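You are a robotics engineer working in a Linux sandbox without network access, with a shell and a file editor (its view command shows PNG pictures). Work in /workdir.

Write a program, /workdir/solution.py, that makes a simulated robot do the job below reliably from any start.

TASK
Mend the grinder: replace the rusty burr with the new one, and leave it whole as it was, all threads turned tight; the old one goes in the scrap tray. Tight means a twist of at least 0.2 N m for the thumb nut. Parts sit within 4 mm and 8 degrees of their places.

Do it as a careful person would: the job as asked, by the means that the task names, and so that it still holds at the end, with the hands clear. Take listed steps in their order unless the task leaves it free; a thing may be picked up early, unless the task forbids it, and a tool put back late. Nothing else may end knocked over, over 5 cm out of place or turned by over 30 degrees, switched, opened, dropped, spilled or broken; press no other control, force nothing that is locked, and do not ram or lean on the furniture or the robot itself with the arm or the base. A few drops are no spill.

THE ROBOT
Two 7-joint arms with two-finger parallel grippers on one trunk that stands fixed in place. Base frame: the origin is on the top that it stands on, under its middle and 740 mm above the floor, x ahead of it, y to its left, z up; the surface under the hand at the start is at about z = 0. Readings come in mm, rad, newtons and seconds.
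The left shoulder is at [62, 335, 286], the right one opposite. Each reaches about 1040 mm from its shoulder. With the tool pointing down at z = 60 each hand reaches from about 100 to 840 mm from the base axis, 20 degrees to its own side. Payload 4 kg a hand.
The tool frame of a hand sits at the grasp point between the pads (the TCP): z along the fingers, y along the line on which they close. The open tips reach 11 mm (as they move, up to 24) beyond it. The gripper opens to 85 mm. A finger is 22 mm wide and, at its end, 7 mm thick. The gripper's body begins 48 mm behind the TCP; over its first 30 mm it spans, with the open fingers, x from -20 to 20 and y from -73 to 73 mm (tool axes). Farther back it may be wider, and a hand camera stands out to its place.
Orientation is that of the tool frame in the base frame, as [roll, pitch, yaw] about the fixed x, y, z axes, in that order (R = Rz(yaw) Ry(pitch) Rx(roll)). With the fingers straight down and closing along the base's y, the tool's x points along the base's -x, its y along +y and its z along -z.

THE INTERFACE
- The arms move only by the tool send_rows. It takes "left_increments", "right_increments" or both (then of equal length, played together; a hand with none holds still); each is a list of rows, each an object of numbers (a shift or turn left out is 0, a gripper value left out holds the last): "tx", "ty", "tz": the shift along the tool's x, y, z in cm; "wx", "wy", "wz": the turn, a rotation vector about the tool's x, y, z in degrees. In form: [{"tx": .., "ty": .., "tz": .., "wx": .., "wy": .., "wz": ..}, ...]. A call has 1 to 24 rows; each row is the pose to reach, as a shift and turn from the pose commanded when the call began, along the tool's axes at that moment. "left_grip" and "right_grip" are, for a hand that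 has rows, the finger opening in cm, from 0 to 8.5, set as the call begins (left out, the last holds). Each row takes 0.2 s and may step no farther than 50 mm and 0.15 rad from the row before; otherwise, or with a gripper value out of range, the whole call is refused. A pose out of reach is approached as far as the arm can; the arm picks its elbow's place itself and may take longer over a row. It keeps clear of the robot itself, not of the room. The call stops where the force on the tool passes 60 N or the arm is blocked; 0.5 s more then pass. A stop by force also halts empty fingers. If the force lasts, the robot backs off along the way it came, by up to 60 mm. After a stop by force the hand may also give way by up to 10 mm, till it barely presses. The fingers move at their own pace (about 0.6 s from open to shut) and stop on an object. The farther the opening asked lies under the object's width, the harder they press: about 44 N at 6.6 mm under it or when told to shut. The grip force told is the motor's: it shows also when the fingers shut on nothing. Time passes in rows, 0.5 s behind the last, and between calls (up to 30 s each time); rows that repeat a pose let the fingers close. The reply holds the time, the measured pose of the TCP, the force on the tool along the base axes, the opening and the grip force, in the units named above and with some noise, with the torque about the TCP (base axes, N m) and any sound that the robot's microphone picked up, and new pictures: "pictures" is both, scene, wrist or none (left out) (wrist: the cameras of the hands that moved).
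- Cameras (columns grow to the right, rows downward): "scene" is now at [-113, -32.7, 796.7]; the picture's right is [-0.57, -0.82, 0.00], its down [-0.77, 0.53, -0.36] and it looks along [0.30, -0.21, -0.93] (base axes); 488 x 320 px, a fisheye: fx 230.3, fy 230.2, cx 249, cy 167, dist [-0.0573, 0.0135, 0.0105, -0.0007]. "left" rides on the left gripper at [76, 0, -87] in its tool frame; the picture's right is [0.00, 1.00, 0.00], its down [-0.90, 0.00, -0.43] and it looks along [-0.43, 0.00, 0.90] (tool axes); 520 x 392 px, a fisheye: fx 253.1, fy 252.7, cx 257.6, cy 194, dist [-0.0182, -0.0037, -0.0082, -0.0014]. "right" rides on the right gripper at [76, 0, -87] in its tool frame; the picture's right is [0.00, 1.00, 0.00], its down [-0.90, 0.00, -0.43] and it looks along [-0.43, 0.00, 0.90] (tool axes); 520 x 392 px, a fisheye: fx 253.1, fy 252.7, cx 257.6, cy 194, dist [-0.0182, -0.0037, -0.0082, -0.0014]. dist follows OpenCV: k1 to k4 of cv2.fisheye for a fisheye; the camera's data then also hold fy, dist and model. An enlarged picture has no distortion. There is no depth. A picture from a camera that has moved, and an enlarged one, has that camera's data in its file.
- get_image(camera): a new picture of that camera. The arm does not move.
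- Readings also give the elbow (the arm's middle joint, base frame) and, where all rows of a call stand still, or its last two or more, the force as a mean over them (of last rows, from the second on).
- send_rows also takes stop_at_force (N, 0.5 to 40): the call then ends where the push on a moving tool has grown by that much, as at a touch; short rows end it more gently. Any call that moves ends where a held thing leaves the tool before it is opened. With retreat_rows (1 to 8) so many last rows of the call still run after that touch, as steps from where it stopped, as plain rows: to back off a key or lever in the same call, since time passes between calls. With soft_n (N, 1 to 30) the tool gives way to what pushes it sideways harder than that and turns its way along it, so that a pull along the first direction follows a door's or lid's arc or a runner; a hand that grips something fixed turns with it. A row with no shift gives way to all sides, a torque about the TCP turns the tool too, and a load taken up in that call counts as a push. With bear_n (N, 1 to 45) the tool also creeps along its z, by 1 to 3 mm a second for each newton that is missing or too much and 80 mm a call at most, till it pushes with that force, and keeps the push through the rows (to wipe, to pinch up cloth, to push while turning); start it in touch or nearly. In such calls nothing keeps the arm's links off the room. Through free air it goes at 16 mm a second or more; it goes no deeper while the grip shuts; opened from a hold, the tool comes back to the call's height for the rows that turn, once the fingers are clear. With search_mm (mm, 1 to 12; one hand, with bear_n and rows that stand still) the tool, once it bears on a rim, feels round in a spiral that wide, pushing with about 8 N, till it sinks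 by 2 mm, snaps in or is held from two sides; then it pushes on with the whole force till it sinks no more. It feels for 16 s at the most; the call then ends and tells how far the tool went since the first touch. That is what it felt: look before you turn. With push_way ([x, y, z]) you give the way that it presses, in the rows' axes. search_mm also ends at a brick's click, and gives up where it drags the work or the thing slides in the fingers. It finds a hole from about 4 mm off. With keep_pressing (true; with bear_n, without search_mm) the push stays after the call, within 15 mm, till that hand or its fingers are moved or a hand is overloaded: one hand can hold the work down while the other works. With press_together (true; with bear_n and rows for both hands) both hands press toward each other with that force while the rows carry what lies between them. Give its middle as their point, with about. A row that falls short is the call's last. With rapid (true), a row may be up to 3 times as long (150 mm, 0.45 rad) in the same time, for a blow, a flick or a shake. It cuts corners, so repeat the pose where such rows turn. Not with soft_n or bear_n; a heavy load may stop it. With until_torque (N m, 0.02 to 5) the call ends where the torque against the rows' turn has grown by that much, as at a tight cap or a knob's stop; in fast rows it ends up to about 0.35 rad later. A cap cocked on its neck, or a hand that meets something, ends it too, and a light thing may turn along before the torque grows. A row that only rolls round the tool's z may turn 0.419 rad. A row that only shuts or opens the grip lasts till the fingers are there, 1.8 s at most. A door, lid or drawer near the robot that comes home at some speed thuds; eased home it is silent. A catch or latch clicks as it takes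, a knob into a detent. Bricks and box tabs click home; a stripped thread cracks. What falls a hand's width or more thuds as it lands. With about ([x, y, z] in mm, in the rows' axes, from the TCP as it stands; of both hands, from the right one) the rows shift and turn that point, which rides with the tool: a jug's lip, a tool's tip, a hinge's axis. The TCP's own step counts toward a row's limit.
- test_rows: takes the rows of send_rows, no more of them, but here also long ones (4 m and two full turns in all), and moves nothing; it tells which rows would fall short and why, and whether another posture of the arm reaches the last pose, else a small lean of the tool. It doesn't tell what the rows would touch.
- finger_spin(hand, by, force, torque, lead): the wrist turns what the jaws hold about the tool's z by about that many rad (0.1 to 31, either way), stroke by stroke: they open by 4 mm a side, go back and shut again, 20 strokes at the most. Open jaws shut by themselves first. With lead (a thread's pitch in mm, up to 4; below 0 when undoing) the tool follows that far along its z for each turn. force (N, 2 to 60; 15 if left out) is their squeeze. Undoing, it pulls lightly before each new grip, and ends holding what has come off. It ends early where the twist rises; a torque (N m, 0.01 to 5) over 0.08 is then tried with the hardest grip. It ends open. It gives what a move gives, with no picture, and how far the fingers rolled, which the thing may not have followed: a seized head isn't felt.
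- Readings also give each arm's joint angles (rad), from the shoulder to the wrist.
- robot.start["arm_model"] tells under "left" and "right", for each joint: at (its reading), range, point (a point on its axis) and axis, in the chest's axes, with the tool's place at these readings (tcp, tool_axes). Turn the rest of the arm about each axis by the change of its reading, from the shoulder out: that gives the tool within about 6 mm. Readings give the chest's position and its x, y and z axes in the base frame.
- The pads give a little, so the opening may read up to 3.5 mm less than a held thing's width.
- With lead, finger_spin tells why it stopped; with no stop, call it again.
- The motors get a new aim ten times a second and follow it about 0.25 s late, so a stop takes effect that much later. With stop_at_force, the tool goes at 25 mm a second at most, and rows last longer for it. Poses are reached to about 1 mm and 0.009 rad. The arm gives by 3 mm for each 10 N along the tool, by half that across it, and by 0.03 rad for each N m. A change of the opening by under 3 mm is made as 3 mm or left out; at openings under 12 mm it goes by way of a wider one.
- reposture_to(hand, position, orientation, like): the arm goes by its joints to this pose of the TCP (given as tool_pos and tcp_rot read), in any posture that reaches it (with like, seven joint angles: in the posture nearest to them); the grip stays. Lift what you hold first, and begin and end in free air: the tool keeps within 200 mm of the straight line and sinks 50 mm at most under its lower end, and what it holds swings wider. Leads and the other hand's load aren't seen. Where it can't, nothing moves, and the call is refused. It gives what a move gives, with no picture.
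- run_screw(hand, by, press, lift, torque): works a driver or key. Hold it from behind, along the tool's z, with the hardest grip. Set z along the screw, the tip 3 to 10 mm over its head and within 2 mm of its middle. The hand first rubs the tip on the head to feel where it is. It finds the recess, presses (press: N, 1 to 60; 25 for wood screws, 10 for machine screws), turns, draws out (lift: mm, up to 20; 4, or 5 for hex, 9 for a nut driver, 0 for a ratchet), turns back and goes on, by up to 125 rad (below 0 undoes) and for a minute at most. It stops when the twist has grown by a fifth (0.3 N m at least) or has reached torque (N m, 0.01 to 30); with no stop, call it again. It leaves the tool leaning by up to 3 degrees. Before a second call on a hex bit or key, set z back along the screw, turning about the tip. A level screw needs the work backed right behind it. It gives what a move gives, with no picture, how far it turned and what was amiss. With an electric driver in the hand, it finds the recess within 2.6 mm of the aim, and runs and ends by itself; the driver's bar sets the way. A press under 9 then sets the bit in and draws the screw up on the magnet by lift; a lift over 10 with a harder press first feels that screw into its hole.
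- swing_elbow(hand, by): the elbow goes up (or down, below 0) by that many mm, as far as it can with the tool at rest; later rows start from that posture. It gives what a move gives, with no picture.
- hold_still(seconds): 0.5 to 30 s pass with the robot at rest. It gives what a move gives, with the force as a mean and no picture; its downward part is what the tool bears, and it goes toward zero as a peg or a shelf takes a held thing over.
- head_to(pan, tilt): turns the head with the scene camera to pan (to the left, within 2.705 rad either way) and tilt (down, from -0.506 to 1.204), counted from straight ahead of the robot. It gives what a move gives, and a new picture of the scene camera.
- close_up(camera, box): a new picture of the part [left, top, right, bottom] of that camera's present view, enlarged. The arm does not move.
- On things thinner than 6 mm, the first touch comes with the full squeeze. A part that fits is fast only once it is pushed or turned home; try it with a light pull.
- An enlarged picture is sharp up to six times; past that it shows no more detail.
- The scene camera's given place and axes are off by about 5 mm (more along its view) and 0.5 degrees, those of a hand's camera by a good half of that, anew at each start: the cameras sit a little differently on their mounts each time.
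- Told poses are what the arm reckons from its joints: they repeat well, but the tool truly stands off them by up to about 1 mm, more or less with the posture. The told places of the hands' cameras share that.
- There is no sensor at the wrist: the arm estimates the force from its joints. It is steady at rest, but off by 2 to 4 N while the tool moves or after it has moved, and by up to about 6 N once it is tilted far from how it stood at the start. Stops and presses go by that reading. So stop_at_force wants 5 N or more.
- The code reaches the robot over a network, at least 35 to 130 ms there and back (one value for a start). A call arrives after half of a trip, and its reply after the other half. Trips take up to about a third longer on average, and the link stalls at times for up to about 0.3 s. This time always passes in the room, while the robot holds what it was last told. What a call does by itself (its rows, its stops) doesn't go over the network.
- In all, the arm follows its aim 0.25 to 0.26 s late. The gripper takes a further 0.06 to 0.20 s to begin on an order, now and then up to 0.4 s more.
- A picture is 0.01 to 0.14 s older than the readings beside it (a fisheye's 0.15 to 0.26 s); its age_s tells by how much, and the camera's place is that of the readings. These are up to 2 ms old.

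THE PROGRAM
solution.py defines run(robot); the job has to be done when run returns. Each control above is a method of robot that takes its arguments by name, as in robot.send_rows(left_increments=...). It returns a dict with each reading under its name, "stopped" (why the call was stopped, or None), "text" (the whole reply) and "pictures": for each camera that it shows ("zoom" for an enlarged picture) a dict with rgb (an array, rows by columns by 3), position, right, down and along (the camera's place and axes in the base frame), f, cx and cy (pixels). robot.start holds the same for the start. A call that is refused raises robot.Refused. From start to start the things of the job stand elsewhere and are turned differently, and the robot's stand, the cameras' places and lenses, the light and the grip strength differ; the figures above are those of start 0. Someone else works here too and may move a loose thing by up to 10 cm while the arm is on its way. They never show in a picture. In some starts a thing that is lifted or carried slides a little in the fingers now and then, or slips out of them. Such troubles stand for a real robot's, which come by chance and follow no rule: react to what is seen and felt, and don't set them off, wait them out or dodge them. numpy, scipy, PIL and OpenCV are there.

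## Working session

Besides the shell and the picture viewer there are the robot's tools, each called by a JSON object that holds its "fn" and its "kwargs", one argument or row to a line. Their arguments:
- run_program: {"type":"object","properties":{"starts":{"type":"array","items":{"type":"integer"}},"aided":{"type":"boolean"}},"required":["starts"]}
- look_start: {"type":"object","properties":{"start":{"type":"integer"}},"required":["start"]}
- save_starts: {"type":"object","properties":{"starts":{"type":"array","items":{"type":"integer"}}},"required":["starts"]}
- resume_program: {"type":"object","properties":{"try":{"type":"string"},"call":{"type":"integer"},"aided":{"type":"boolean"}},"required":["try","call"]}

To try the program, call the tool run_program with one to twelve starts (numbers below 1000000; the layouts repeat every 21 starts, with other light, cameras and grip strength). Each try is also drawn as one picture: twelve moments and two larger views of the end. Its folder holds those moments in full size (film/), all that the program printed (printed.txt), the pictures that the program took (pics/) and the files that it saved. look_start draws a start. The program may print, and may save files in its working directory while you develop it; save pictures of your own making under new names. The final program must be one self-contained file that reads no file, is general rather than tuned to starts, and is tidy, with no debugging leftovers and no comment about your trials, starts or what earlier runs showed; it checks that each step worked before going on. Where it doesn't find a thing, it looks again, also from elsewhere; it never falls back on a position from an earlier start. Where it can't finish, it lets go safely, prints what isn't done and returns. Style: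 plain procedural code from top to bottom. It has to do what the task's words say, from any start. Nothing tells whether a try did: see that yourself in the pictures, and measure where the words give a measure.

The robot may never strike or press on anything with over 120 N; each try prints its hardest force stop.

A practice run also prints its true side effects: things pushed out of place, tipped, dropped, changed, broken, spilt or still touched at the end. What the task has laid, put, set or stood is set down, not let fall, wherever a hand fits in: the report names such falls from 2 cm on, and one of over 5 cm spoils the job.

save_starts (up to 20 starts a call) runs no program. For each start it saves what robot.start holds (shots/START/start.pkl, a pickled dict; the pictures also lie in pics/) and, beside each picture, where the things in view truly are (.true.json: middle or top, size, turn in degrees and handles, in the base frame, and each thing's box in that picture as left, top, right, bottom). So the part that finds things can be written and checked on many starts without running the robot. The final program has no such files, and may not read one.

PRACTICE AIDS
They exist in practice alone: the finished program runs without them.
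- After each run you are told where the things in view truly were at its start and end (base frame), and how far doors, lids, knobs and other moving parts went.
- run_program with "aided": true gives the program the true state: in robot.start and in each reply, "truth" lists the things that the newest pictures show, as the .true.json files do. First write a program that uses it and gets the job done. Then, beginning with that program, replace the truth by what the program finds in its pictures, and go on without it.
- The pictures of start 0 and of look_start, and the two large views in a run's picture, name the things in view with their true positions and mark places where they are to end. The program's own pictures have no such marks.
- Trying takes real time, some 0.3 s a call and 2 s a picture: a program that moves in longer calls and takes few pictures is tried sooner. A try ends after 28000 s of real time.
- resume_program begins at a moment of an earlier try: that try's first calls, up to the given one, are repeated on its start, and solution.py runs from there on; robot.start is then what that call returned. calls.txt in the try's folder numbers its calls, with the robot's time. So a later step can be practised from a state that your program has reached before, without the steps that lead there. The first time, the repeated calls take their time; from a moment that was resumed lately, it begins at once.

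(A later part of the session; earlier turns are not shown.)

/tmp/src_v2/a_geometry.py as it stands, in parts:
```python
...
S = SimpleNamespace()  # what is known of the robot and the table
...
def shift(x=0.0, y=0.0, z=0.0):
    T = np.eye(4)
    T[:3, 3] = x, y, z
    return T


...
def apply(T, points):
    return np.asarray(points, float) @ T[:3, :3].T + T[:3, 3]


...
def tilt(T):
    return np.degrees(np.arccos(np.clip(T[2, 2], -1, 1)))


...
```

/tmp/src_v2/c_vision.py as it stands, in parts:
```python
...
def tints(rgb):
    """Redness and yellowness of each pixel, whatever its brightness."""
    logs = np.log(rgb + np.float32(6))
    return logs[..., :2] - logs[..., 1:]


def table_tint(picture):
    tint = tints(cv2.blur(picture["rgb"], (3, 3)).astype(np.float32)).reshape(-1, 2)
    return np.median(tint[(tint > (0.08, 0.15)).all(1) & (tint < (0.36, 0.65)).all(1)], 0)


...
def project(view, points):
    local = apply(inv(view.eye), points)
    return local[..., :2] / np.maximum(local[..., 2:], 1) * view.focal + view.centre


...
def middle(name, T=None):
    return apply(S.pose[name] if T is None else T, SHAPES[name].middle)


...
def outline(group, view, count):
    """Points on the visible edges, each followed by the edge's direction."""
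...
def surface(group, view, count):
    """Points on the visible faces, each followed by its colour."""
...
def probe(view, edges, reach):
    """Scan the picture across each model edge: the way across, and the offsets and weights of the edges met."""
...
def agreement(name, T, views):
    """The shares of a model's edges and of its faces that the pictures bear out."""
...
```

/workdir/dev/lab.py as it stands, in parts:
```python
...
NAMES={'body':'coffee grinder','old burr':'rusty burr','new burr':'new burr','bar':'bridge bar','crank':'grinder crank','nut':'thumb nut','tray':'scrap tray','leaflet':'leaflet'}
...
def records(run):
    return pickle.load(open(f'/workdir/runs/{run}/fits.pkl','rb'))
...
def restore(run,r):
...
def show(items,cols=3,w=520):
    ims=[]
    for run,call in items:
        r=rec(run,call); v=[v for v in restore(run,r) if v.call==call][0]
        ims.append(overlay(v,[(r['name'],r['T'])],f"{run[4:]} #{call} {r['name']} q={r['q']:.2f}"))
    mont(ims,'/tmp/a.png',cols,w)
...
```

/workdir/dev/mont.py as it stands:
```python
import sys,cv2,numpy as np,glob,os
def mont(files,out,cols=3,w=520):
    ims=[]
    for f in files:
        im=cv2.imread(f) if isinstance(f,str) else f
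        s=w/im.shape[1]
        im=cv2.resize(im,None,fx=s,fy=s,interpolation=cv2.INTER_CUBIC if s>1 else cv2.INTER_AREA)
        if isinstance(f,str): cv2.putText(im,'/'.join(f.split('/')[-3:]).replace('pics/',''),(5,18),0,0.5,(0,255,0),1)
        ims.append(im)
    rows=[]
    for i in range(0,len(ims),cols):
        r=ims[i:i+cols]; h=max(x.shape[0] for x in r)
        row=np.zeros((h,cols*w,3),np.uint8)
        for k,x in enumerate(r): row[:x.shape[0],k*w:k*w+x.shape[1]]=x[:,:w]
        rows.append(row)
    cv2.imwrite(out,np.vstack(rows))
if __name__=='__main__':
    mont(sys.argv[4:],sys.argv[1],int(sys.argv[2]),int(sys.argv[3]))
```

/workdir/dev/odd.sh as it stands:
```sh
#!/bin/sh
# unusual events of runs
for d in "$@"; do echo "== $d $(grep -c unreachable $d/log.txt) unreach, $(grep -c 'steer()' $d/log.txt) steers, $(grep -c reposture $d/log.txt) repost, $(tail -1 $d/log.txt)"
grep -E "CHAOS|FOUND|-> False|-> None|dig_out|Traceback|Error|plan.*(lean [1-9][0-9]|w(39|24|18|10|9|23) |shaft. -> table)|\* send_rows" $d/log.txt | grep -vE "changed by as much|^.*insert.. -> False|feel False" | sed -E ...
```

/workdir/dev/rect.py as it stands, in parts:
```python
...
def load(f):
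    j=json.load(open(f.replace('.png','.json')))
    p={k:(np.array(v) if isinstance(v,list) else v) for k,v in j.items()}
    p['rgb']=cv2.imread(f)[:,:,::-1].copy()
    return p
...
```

```bash
cd /workdir && N=22 dev/odd.sh runs/022_* | grep -v "w 2[0-9].[0-9] \['heard: thud'\]" | sed 's/\[true d//; s/left hand out of reach, approached as far as the arm can//' | cut -c1-112
```

```text
== runs/022_start11 53 unreach, 2 steers, 2 repost,  789.9 #519  cpu 255
#131 CHAOS drop crank from [2, 53, 188]
#216 FOUND crank rel [278, 27, 15] h137 t81.9 [-520, -57.8, 4.6] h68 t82]
#298 * [308.8, 337.4, 204.2] w 0.0 ['heard: thud', 'r6 the held thing left the tool
#307 FOUND bar rel [-93, 195, 5] h-90 t0.0 [-1.4, 0.1, 0] h-90 t0]
#317 * [297.6, 337.4, 45.8] w 0.0 ['r6 the held thing left the tool
#317 pick(bar,22) -> False w=0.0
#326 FOUND bar rel [-91, 195, 5] h-89 t0.0 [-1.3, 0.3, 0] h-89 t0]
#362 plan(crank,shaft) -> table w9 lean 11 twist -18
#427 FOUND crank rel [279, 27, 15] h138 t81.4 [-520.3, -51.7, 5.8] h68 t82]
#427 pick(crank,9) -> False w=84.8
#440 plan(crank,shaft) -> table w24 lean 25 twist 72
#518 FOUND crank rel [279, 27, 15] h102 t82.0 [0.2, 0.9, -2.2] h68 t82]
#518 pick(crank,24) -> False w=85.1
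#518 plan(crank,shaft) -> None
#518 dig_out(crank,shaft)
== runs/022_start12 18 unreach, 3 steers, 3 repost,  741.4 #560  cpu 81
#111 CHAOS drop nut from [25, 48, 188]
#136 FOUND nut rel [42, 79, 12] h-11 t153.0 [0.7, -1.1, 0.2] h50 t153]
#211 pick(new burr,22) -> False w=34.7
#227 FOUND new burr rel [-204, -112, 24] h-7 t0.0 [0.2, -0.7, 0] h-152 t0]
#227 pick(new burr,22) -> False w=85.2
#306 plan(nut,shaft) -> table w25 lean 38 twist 14
#316 * [551.2, 400.2, 121.4] w 0.0 ['r14 the held thing left the tool
#327 FOUND nut rel [118, 203, 12] h-103 t90.0 [0.9, -0.5, 0.7] h-14 t90]
#329 plan(nut,shaft) -> table w25 lean 15 twist -116
#356 FOUND nut rel [151, 174, 12] h-65 t0.0 [0.4, -1.1, -0.5] h85 t0]
#368 CHAOS drop nut from [65, 51, 197]
#369 * [480.2, 285.8, 222.5] w 31.3 ['heard: thud']
#393 FOUND nut rel [65, 52, 12] h-83 t0.0 [0.1, -0.8, -0.5] h67 t0]
#395 plan(nut,shaft) -> table w25 lean 30 twist 58
#405 * [486.7, 294.2, 121.3] w 0.0 ['r4 the held thing left the tool
#428 FOUND nut rel [65, 56, 12] h-91 t0.0 [-0.1, -1.1, -0.5] h90 t0]
#430 plan(nut,shaft) -> table w25 lean 30 twist 50
#457 * [470.6, 379.4, 51.6] w 0.0 ['r7 the held thing left the tool
#457 pick(nut,25) -> False w=0.0
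#466 FOUND nut rel [54, 145, 12] h-100 t0.0 [0.6, -0.5, -0.5] h80 t0]
#478 CHAOS drop nut from [17, 31, 198]
== runs/022_start13 25 unreach, 2 steers, 1 repost,  647.8 #411  cpu 172
#129 CHAOS drop crank from [-2, -44, 188]
#155 FOUND crank rel [-9, -177, 8] h-93 t155.5 [2.1, 0.3, 1.9] h82 t154]
#253 plan(crank,shaft) -> table w24 lean 10 twist -14
#263 * [587.6, 356.2, 281.4] w 0.0 ['heard: thud, thud', 'r24 the held thing left the tool
#313 FOUND crank rel [38, 610, 13] h-161 t84.9 [-206.8, -627.8, 2.4] h-97 t80]
#315 plan(crank,shaft) -> table w24 lean 12 twist 114
== runs/022_start14 22 unreach, 0 steers, 0 repost,  301.8 #208  cpu 43
#51 FOUND new burr rel [28, -198, 24] h4 t0.0 [-0.4, -0.8, 0] h91 t0]
#122 CHAOS drop nut from [39, -5, 188]
== runs/022_start15 52 unreach, 1 steers, 8 repost, 1037.1 #723  cpu 298
#111 * [468.1, 240.3, 207.8] w 0.0 ['heard: thud', 'r7 the held thing left the tool
#122 FOUND nut rel [240, -21, 12] h-13 t89.8 [0.1, -0.5, -0] h-100 t90]
#159 CHAOS drop bar from [11, 31, 189]
#238 FOUND bar rel [28, 33, 130] h80 t94.0 [17.5, 96.2, -118.7] h-99 t166]
#289 plan(bar,shaft) -> table w10 lean 4 twist 66
#347 FOUND bar rel [18, 32, 134] h75 t95.4 [-27.8, -344.5, -121.8] h-89 t70]
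#347 pick(bar,10) -> False w=85.2
#350 plan(bar,shaft) -> table w10 lean 14 twist 109
#397 FOUND bar rel [18, 32, 134] h-133 t85.5 [-29.6, -346.9, -121] h-89 t70]
#397 pick(bar,10) -> False w=85.2
#400 plan(bar,shaft) -> table w10 lean 5 twist 114
#518 FOUND bar rel [19, 20, 135] h32 t98.9 [-34.9, -332.2, -120.1] h-101 t89]
#518 pick(bar,10) -> False w=84.8
#520 plan(bar,shaft) -> table w10 lean 10 twist -65
#558 FOUND bar rel [19, 20, 135] h94 t91.7 [-31.9, -336.5, -123.1] h-101 t89]
#558 pick(bar,10) -> False w=85.2
#561 plan(bar,shaft) -> table w10 lean 2 twist 114
#716 FOUND bar rel [19, 20, 135] h-134 t68.1 [-32.9, -328.8, -115.6] h-101 t89]
#716 pick(bar,10) -> False w=85.2
#718 plan(bar,shaft) -> table w10 lean 22 twist -74
#721 pick(bar,10) -> False w=40.4
#721 plan(bar,shaft) -> None
== runs/022_start17 24 unreach, 0 steers, 1 repost,  263.6 #200  cpu 37
#110 CHAOS drop nut from [41, 0, 188]
== runs/022_start19 0 unreach, 0 steers, 1 repost,  460.0 #299  cpu 47
#170 CHAOS drop old burr from [13, -48, 188]
#197 FOUND old burr rel [118, -159, 15] h-103 t100.4 [0.3, 0.2, -0.4] h-23 t101]
#225 FOUND old burr rel [6, -243, 19] h-131 t100.7 [-0.2, 1, -0.4] h-50 t101]
#237 CHAOS drop new burr from [-14, -60, 197]
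#267 FOUND new burr rel [-128, -197, 15] h28 t100.7 [-0.1, 1.3, -0] h144 t101]
#269 plan(new burr,shaft) -> table w22 lean 41 twist -88
#281 see_held() -> False in hand [32.18, -0.54, 37.36] tilt 59.9
#298 FOUND new burr rel [210, 271, 24] h159 t103.5 [-13.2, -413.1, -8] h126 t0]
#298 plan(new burr,shaft) -> None
#298 dig_out(new burr,shaft)
== runs/022_start20 1 unreach, 1 steers, 1 repost,  550.1 #402  cpu 51
#51 FOUND new burr rel [-26, -322, 24] h3 t0.0 [0.3, 0, 0] h54 t0]
#164 CHAOS drop bar from [49, -11, 188]
#190 FOUND bar rel [111, -87, 5] h-129 t0.0 [0.3, 0.3, -0] h-129 t0]
#223 pick(new burr,22) -> False w=34.8
#242 FOUND new burr rel [-14, -261, 24] h-0 t0.0 [-0.8, 0, 0] h51 t0]
#242 pick(new burr,22) -> False w=85.2
#271 plan(bar,shaft) -> table w22 lean 0 twist 72
#289 * [641.8, 189.1, 50.4] w 35.5 [': row 2 (row 2: joint 4, 6 at its end
#295 * [640.7, 188.1, 60.6] w 40.5 [': row 1 (row 1: joint 6 at its end (1
#295 pick(bar,22) -> False w=40.5
#299 * [640.9, 188.6, 73.2] w 40.5 [': row 1 (row 1: joint 6 at its end (1
#299 pick(bar,22) -> False w=40.5
#301 plan(bar,shaft) -> shaft w22 lean 15 twist 39
#303 * [639.6, 188.9, 88.1] w 40.5 [': row 1 (row 1: joint 6 at its end (1
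#303 pick(bar,22) -> False w=40.5
#305 plan(bar,shaft) -> shaft w22 lean 15 twist 40
#307 * [638.2, 188.3, 107.2] w 40.5 [': row 1 (row 1: joint 6 at its end (
#307 pick(bar,22) -> False w=40.5
#309 plan(bar,shaft) -> shaft w22 lean 15 twist -140
#311 * [636.5, 188.3, 125.9] w 40.5 [': row 1 (row 1: joint 6 at its end (
#311 pick(bar,22) -> False w=40.5
#313 plan(bar,shaft) -> shaft w22 lean 15 twist -141
== runs/022_start3 8 unreach, 4 steers, 2 repost,  969.1 #622  cpu 127
#131 CHAOS drop crank from [26, 3, 189]
#159 FOUND crank rel [167, -131, 13] h150 t80.5 [0.3, 0.4, -1.6] h142 t80]
#221 FOUND new burr rel [233, -76, 24] h-4 t0.0 [-0.2, 0.8, -0] h-5 t0]
#221 pick(new burr,22) -> False w=85.0
#274 plan(crank,shaft) -> table w24 lean 6 twist -79
#302 FOUND crank rel [260, 140, 21] h-56 t0.0 [0.3, 0, -0.5] h-56 t0]
#314 CHAOS drop crank from [82, 17, 198]
#339 FOUND crank rel [213, 17, 21] h179 t0.0 [-0.4, 1, -0.5] h179 t0]
#351 CHAOS drop crank from [33, -10, 199]
#381 FOUND crank rel [138, -5, 13] h152 t80.4 [0.3, 0.1, -0.7] h143 t80]
#383 plan(crank,shaft) -> table w9 lean 10 twist -6
#410 FOUND crank rel [274, 146, 13] h94 t80.6 [-0.6, 0.1, -2] h95 t80]
#412 plan(crank,shaft) -> table w24 lean 21 twist 3
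#439 FOUND crank rel [263, 134, 21] h-32 t0.0 [0.4, 0.4, -0.5] h-32 t0]
#451 CHAOS drop crank from [31, 3, 198]
#476 FOUND crank rel [275, -32, 13] h-139 t81.3 [0.6, 0.5, -1.4] h-160 t80]
#478 plan(crank,shaft) -> table w24 lean 7 twist -38
#506 FOUND crank rel [265, 140, 21] h-51 t0.0 [-0.2, 0.7, -0.5] h-51 t0]
== runs/022_start7 0 unreach, 4 steers, 4 repost,  924.6 #609  cpu 112
#131 CHAOS drop crank from [36, 22, 188]
#156 FOUND crank rel [156, 115, 13] h-37 t80.8 [-1, -0.2, -0.1] h-51 t80]
#254 plan(crank,shaft) -> table w24 lean 6 twist 42
#281 FOUND crank rel [150, 160, 21] h-45 t0.0 [0, -0.4, -0.5] h-45 t0]
#295 FOUND crank rel [144, 234, 21] h-40 t0.0 [-0.7, -0.2, -0.5] h-40 t0]
#295 pick(crank,22) -> False w=85.1
#307 CHAOS drop crank from [31, 26, 198]
#334 FOUND crank rel [95, 46, 13] h81 t81.3 [-0.2, -0.4, -0.4] h100 t80]
#336 plan(crank,shaft) -> table w24 lean 7 twist 13
#363 FOUND crank rel [164, 178, 21] h-23 t0.0 [-0.3, -0.6, -0.5] h-23 t0]
#375 CHAOS drop crank from [25, 18, 198]
#402 FOUND crank rel [373, 52, 13] h-128 t80.0 [-0.8, 0.5, -1.2] h-143 t80]
#404 plan(crank,shaft) -> table w24 lean 6 twist -45
#432 FOUND crank rel [154, 160, 21] h-43 t0.0 [-0.2, -0.6, -0.5] h-43 t0]
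#444 CHAOS drop crank from [54, 47, 198]
#469 FOUND crank rel [234, 77, 13] h-10 t79.9 [-0.1, 0.3, 0.1] h0 t80]
#471 plan(crank,shaft) -> table w24 lean 5 twist -86
#497 FOUND crank rel [166, 186, 21] h-15 t0.0 [-0.3, -0, -0.5] h-15 t0]
```

```bash
cd /workdir && python3 - <<'E'
exec(open('dev/lab.py').read())
def last(run,name,before):
    return (run,[r['views'][0]['call'] for r in records(run) if r['name']==name and r['views'][0]['call']<=before][-1])
show([last('022_start11','crank',216),last('022_start11','crank',518),last('022_start13','crank',313),last('022_start15','bar',238),last('022_start15','bar',347),last('022_start15','bar',518),last('022_start19','new burr',298),last('022_start19','new burr',281),last('022_start13','crank',155)],3,440)
E
sed -n '/#271 /,/#295 /p' runs/022_start20/log.txt | cut -c1-260;  sed -n '/#269 /,/#298 /p' runs/022_start19/log.txt | cut -c1-150
```

```text
 393.7 #271    plan(bar,shaft) -> table w22 lean 0 twist 72 grip [-66.0, -0.0, 25.2]
 400.4 #274      fit bar left[274] q=0.85 e=0.85 c=0.88 [473.3, 107.0, 0.0] h-129 t0.0 [true d[0.3, 0.0, 0.0] h-129 t0]
 408.9 #279      feel True aim [515.0, 158.2, 55.2] off [1.33, 0.18, 0.7] F [0.8, -0.9, -1.8]
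 408.9 #279    pick(bar,22) -> True w=22.0
 408.9 #279    set_down(table)
 411.3 #282        fit bar left[282] held q=0.91 e=0.91 c=0.78 [574.6, 161.5, 26.9] h-159 t17.3 [true d[-0.8, -0.1, -1.4] h-159 t18]
 411.3 #282      see_held() -> True in hand [-63.89, -0.33, 44.65] tilt 17.1
 414.9 #285        fit bar left[285] held q=0.89 e=0.89 c=0.36 [574.0, 160.7, 30.9] h-159 t14.1 [true d[-1.2, -0.8, -1.2] h-159 t14]
 414.9 #285      see_held() -> True in hand [-56.63, -0.22, 57.32] tilt 31.2
 419.9 #287      * send_rows [642.7, 190.8, 26.3] F [-0.9, -2.5, -1.4] w 22.0 ["stopped in row 9 (left hand): the force on the tool changed by as much as was asked; the commanded pose now lies on the row's line, as far along as the tool got"]
 419.9 #287      feel False aim [643.1, 187.6, 16.7] off [-0.38, 3.16, 9.6] F [-0.9, -2.5, -1.4]
 423.8 #289      * send_rows [641.8, 189.1, 50.4] F [-0.3, -0.8, -3.7] w 35.5 ['left hand out of reach, approached as far as the arm can: row 2 (row 2: joint 4, 6 at its end (1 is at the shoulder); short by 5.0 mm and 0.0 rad)']
 425.2 #291      fit bar left[291] q=0.90 e=0.90 c=0.83 [571.7, 164.6, -0.0] h-159 t0.0 [true d[-0.3, -0.4, -0.0] h-159 t0]
 425.2 #293    plan(bar,shaft) -> shaft w22 lean 0 twist 40 grip [-0.0, -0.0, 25.2]
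 427.8 #295      * send_rows [640.7, 188.1, 60.6] F [-0.5, -3.2, -1.6] w 40.5 ['left hand out of reach, approached as far as the arm can: row 1 (row 1: joint 6 at its end (1 is at the shoulder); short by 19.0 mm and 0.0 rad)']
 398.6 #269    plan(new burr,shaft) -> table w22 lean 41 twist -88 grip [-17.1, -0.0, 44.8]
 407.0 #272      fit new burr left[272] q=0.42 e=0.42 c=0.90 [216.2, -91.5, 19.5] h28 t101.0 [true d[-0.0, 0.6, -0.0] h144 t101]
 416.8 #277      feel True aim [258.2, -69.8, 57.7] off [1.04, 1.31, -1.03] F [2.1, 0.4, -3.5]
 416.8 #277    pick(new burr,22) -> True w=20.4
 416.8 #277    set_down(table)
 425.9 #281        fit new burr left[281] held q=0.32 e=0.32 c=1.00 [572.9, 390.2, 55.9] h107 t31.1 [true d[0.0, -0.0, 0.5] h131 t30]
 425.9 #281      see_held() -> False in hand [32.18, -0.54, 37.36] tilt 59.9
 430.1 #283      feel True aim [570.3, 397.2, 55.2] off [-0.04, 1.42, 2.62] F [-2.2, 1.4, 5.1]
 434.2 #286      search(new burr)
 434.2 #286        lose(new burr) -> [573.0, 390.0, 10.0]
 442.1 #292        fit new burr left[292] q=0.37 e=0.55 c=0.24 [574.0, 387.5, 0.0] h5 t0.0 [true d[-1.0, 0.5, 0.0] h126 t0]
 442.1 #293        fit new burr left[293] q=0.20 e=0.20 c=0.62 [120.2, 368.7, 47.4] h171 t166.5 [true d[-457.9, -23.0, 0.0] h126 t0]
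 442.1 #294        fit new burr left[294] q=0.46 e=0.57 c=1.00 [146.7, -204.5, 26.7] h-21 t115.8 [true d[-408.1, -599.2, -7.7] h126 t0]
 442.1 #295        fit new burr left[295] q=0.84 e=0.84 c=1.00 [572.5, -65.8, 20.6] h153 t102.9 [true d[-23.4, -442.3, -8.8] h126 t0]
 452.6 #298        fit new burr left[298] q=0.51 e=0.51 c=0.66 [539.1, -20.7, 21.6] h-13 t103.5 [true d[-13.2, -413.1, -8.0] h126 t0]
```

View /tmp/a.png

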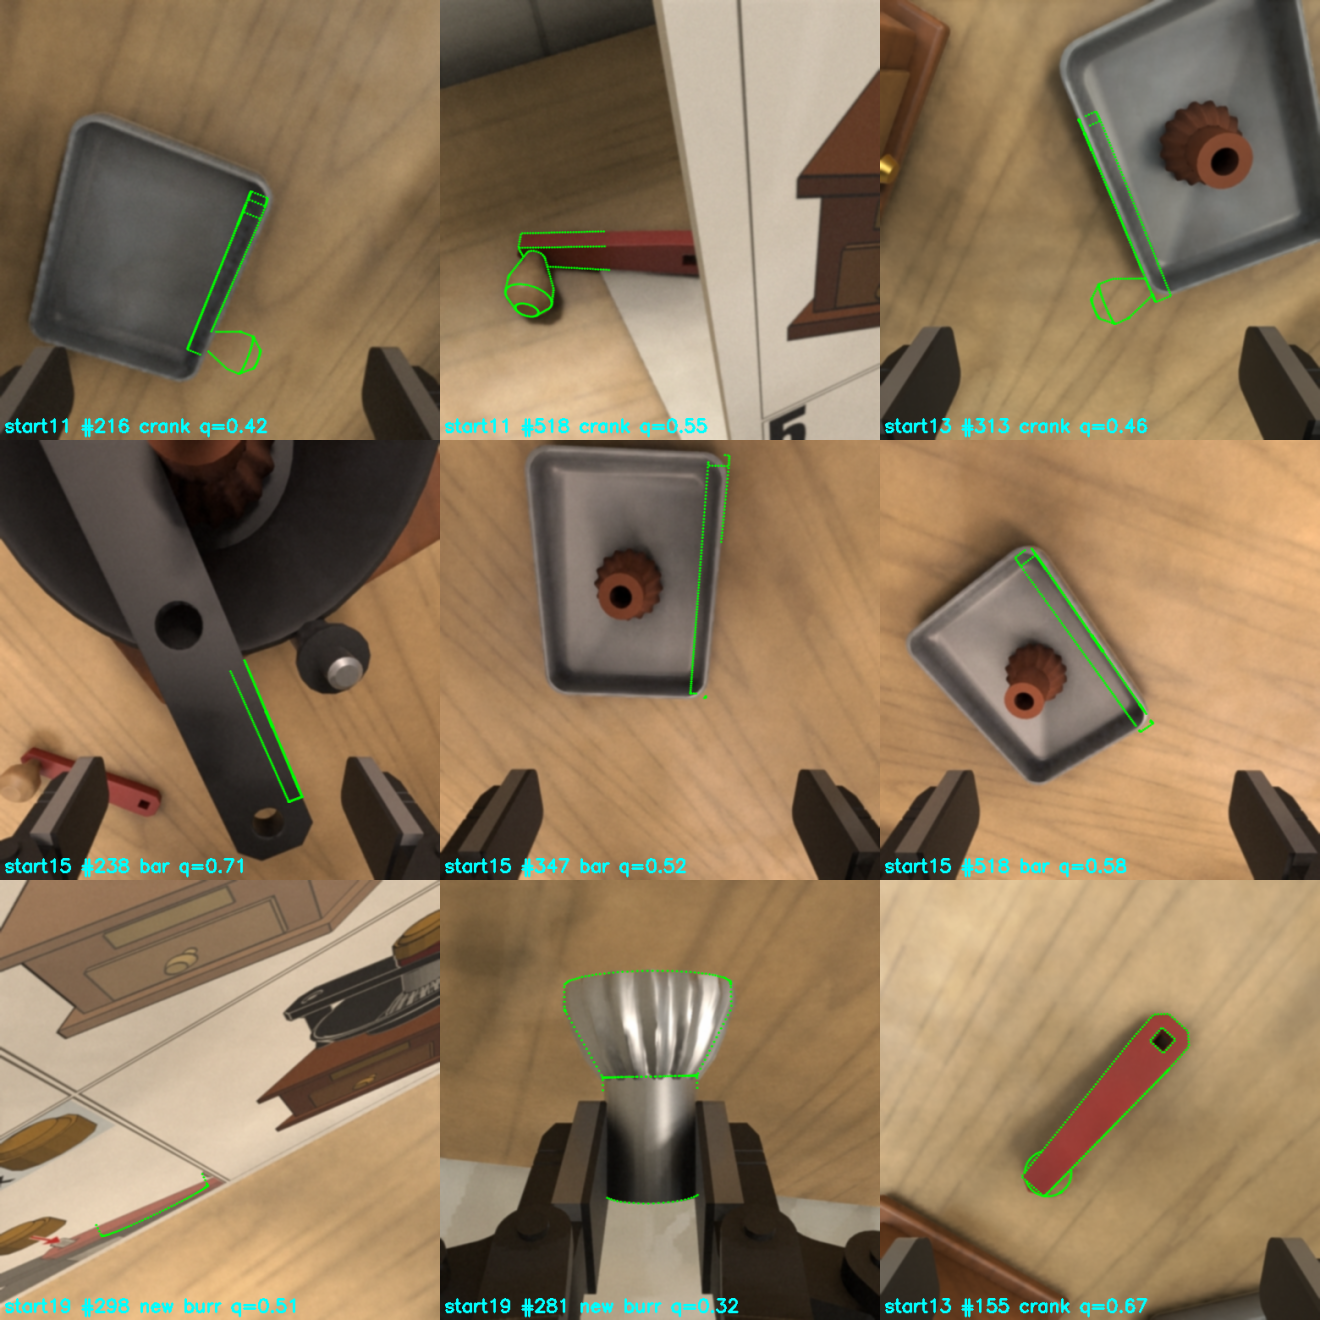

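```bash
cd /workdir && cat > dev/t5.py <<'E'
exec(open('/workdir/dev/lab.py').read())
import collections
name=sys.argv[1]
data=[]
for run in [os.path.basename(p) for p in sorted(glob.glob('/workdir/runs/02[0-2]_*'))]:
    for r in records(run):
        t=r['truth'].get(NAMES[name])
        if r['name']!=name or not t or len(r['views'])>1: continue
        if norm(middle(name,r['T'])-t['centre'])>(5 if r['views'][0]['camera']=='left' else 25) or abs(tilt(r['T'])-t.get('tilt',0))>10: continue
        data.append((run,r))
pickle.dump(data,open(f'/tmp/true_{name[:3]}.pkl','wb'))
hits=collections.defaultdict(list); qs=collections.defaultdict(list)
for run,r in data:
    v=restore(run,r)[0]; T=r['T']
    kind=v.camera+(' held' if r['held']==name else ' shaft' if T[2,3]>80 else ' table')+(' lying' if tilt(T)>15 else '')
    e,c=agreement(name,T,[v]); qs[kind].append((e,c))
    if v.camera!='left': continue
    ed=outline({name:T},v,700)
    if len(ed)<30: continue
    _,off,w,px=probe(v,ed,1.5)
    met=(w*np.exp(-0.5*(off/max(0.45,1.2*px))**2)).max(1)
    loc=apply(inv(T),ed[:,:3]); lev=abs((ed[:,3:]@T[:3,:3])[:,2])<0.1
    best=off[np.arange(len(off)),(w*np.exp(-0.5*(off/1.0)**2)).argmax(1)]
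    out=np.sign(((ed[:,:3]-apply(T,loc*[0,0,1]))*probe(v,ed,1.5)[0]).sum(1))
    for p,l,m,b in zip(loc,lev,met,best*out):
        hits[('ring',round(np.hypot(*p[:2])),round(p[2])) if l else ('side',0,int(np.digitize(p[2],[5.6,21.2])))].append((m,b))
for k,x in sorted(hits.items()): x=np.array(x); print(k,len(x),round(x[:,0].mean(),2),np.percentile(x[:,1],[25,50,75]))
for k,x in sorted(qs.items()): x=np.array(x); print(k,len(x),'e',np.percentile(x[:,0],[0,10,50,100]),'c',np.percentile(x[:,1],[0,10,50]))
E
python3 dev/t5.py "new burr"; python3 dev/t5.py "old burr"
```

```text
('ring', 6, 0) 48 0.71 [-0.02  0.01  0.05]
('ring', 6, 48) 6087 0.92 [-0.12 -0.08 -0.05]
('ring', 11, 21) 8728 0.63 [-0.05  0.01  0.09]
('ring', 11, 48) 8370 0.9 [0.   0.03 0.06]
('ring', 19, 0) 7249 0.2 [0.1  0.64 1.12]
('ring', 19, 6) 5065 0.2 [-0.16  0.36  0.88]
('side', 0, 0) 1436 0.13 [-0.51  0.59  1.06]
('side', 0, 1) 255 0.19 [-0.43  0.49  1.28]
('side', 0, 2) 5505 0.53 [-0.48 -0.14 -0.  ]
left held 41 e [0.52 0.56 0.6  0.74] c [0.51 0.58 0.81]
left held lying 1 e [0.32 0.32 0.32 0.32] c [1. 1. 1.]
left shaft 21 e [0.4  0.55 0.6  0.64] c [1. 1. 1.]
left table 79 e [0.5  0.52 0.55 0.63] c [0.23 0.28 0.4 ]
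left table lying 3 e [0.42 0.43 0.43 0.46] c [0.9  0.9  0.91]
scene table 24 e [0.46 0.48 0.54 0.61] c [0.23 0.31 0.45]
('ring', 6, 0) 336 0.82 [-0.12 -0.05  0.06]
('ring', 6, 48) 2988 0.84 [-0.08 -0.03 -0.  ]
('ring', 11, 21) 5101 0.47 [-0.15 -0.    0.15]
('ring', 11, 48) 4538 0.84 [-0.01  0.02  0.05]
('ring', 19, 0) 4641 0.35 [-0.25  0.15  0.67]
('ring', 19, 6) 2327 0.31 [-0.33  0.27  0.72]
('side', 0, 0) 815 0.22 [-0.46  0.53  0.88]
('side', 0, 1) 501 0.34 [-0.25  0.39  0.99]
('side', 0, 2) 3260 0.63 [-0.17 -0.03  0.04]
left held 20 e [0.44 0.47 0.52 0.6 ] c [0.93 0.95 0.96]
left held lying 2 e [0.47 0.48 0.5  0.53] c [0.97 0.97 0.97]
left shaft 26 e [0.4  0.54 0.58 0.62] c [0.4  0.95 0.98]
left table 20 e [0.55 0.56 0.59 0.65] c [0.94 0.95 0.96]
left table lying 15 e [0.47 0.5  0.53 0.64] c [0.98 0.99 1.  ]
```

```bash
cd /workdir && python3 - <<'E'
exec(open('/workdir/dev/lab.py').read())
def feats(name,f,shiftxy=0):
    out=[]
    for run,r in pickle.load(open(f,'rb')):
        if r['T'][2,3]>60 or r['held']: continue
        v=restore(run,r)[0]; T=shift(shiftxy)@r['T']
        p=surface({name:T},v,300)
        u,w=np.round(project(v,p[:,:3])).astype(int).T
        red,yellow=(tints(v.image)-S.table_tint[v.camera])[w,u].T
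        out.append((red,yellow,v.colours[:,w,u]))
    return out
sets={'new':feats('new burr','/tmp/true_new.pkl'),'old':feats('old burr','/tmp/true_old.pkl'),'bare':feats('new burr','/tmp/true_new.pkl',45)}
defs={'cur':lambda r,y,c:c[2]>0,'odd&r<.13':lambda r,y,c:(c[7]>0)&(r<0.13),'cur|odd&r<.1':lambda r,y,c:(c[2]>0)|((c[7]>0)&(r<0.1)&(y<0.25)),'y<-.05':lambda r,y,c:(r<0.13)&(y<-0.05),'r+y<-.06':lambda r,y,c:(r<0.13)&(r+y<-0.06)}
for k,f in defs.items():
    print(k,{s:np.percentile([f(*x).mean() for x in X if len(x[0])>10],[0,10,50,90,100]).round(2).tolist() for s,X in sets.items()})
E
```

```text
cur {'new': [0.23, 0.28, 0.44, 0.65, 0.97], 'old': [0.0, 0.0, 0.01, 0.03, 0.04], 'bare': [0.0, 0.0, 0.0, 0.86, 0.99]}
odd&r<.13 {'new': [0.19, 0.24, 0.28, 0.31, 0.76], 'old': [0.0, 0.0, 0.01, 0.04, 0.04], 'bare': [0.0, 0.0, 0.0, 0.12, 0.18]}
cur|odd&r<.1 {'new': [0.28, 0.32, 0.46, 0.67, 0.97], 'old': [0.0, 0.0, 0.01, 0.03, 0.04], 'bare': [0.0, 0.0, 0.0, 0.86, 0.99]}
y<-.05 {'new': [0.23, 0.34, 0.53, 0.86, 0.99], 'old': [0.0, 0.0, 0.02, 0.04, 0.05], 'bare': [0.0, 0.0, 0.0, 0.99, 1.0]}
r+y<-.06 {'new': [0.24, 0.36, 0.56, 0.9, 0.99], 'old': [0.0, 0.0, 0.01, 0.04, 0.04], 'bare': [0.0, 0.0, 0.01, 1.0, 1.0]}
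```

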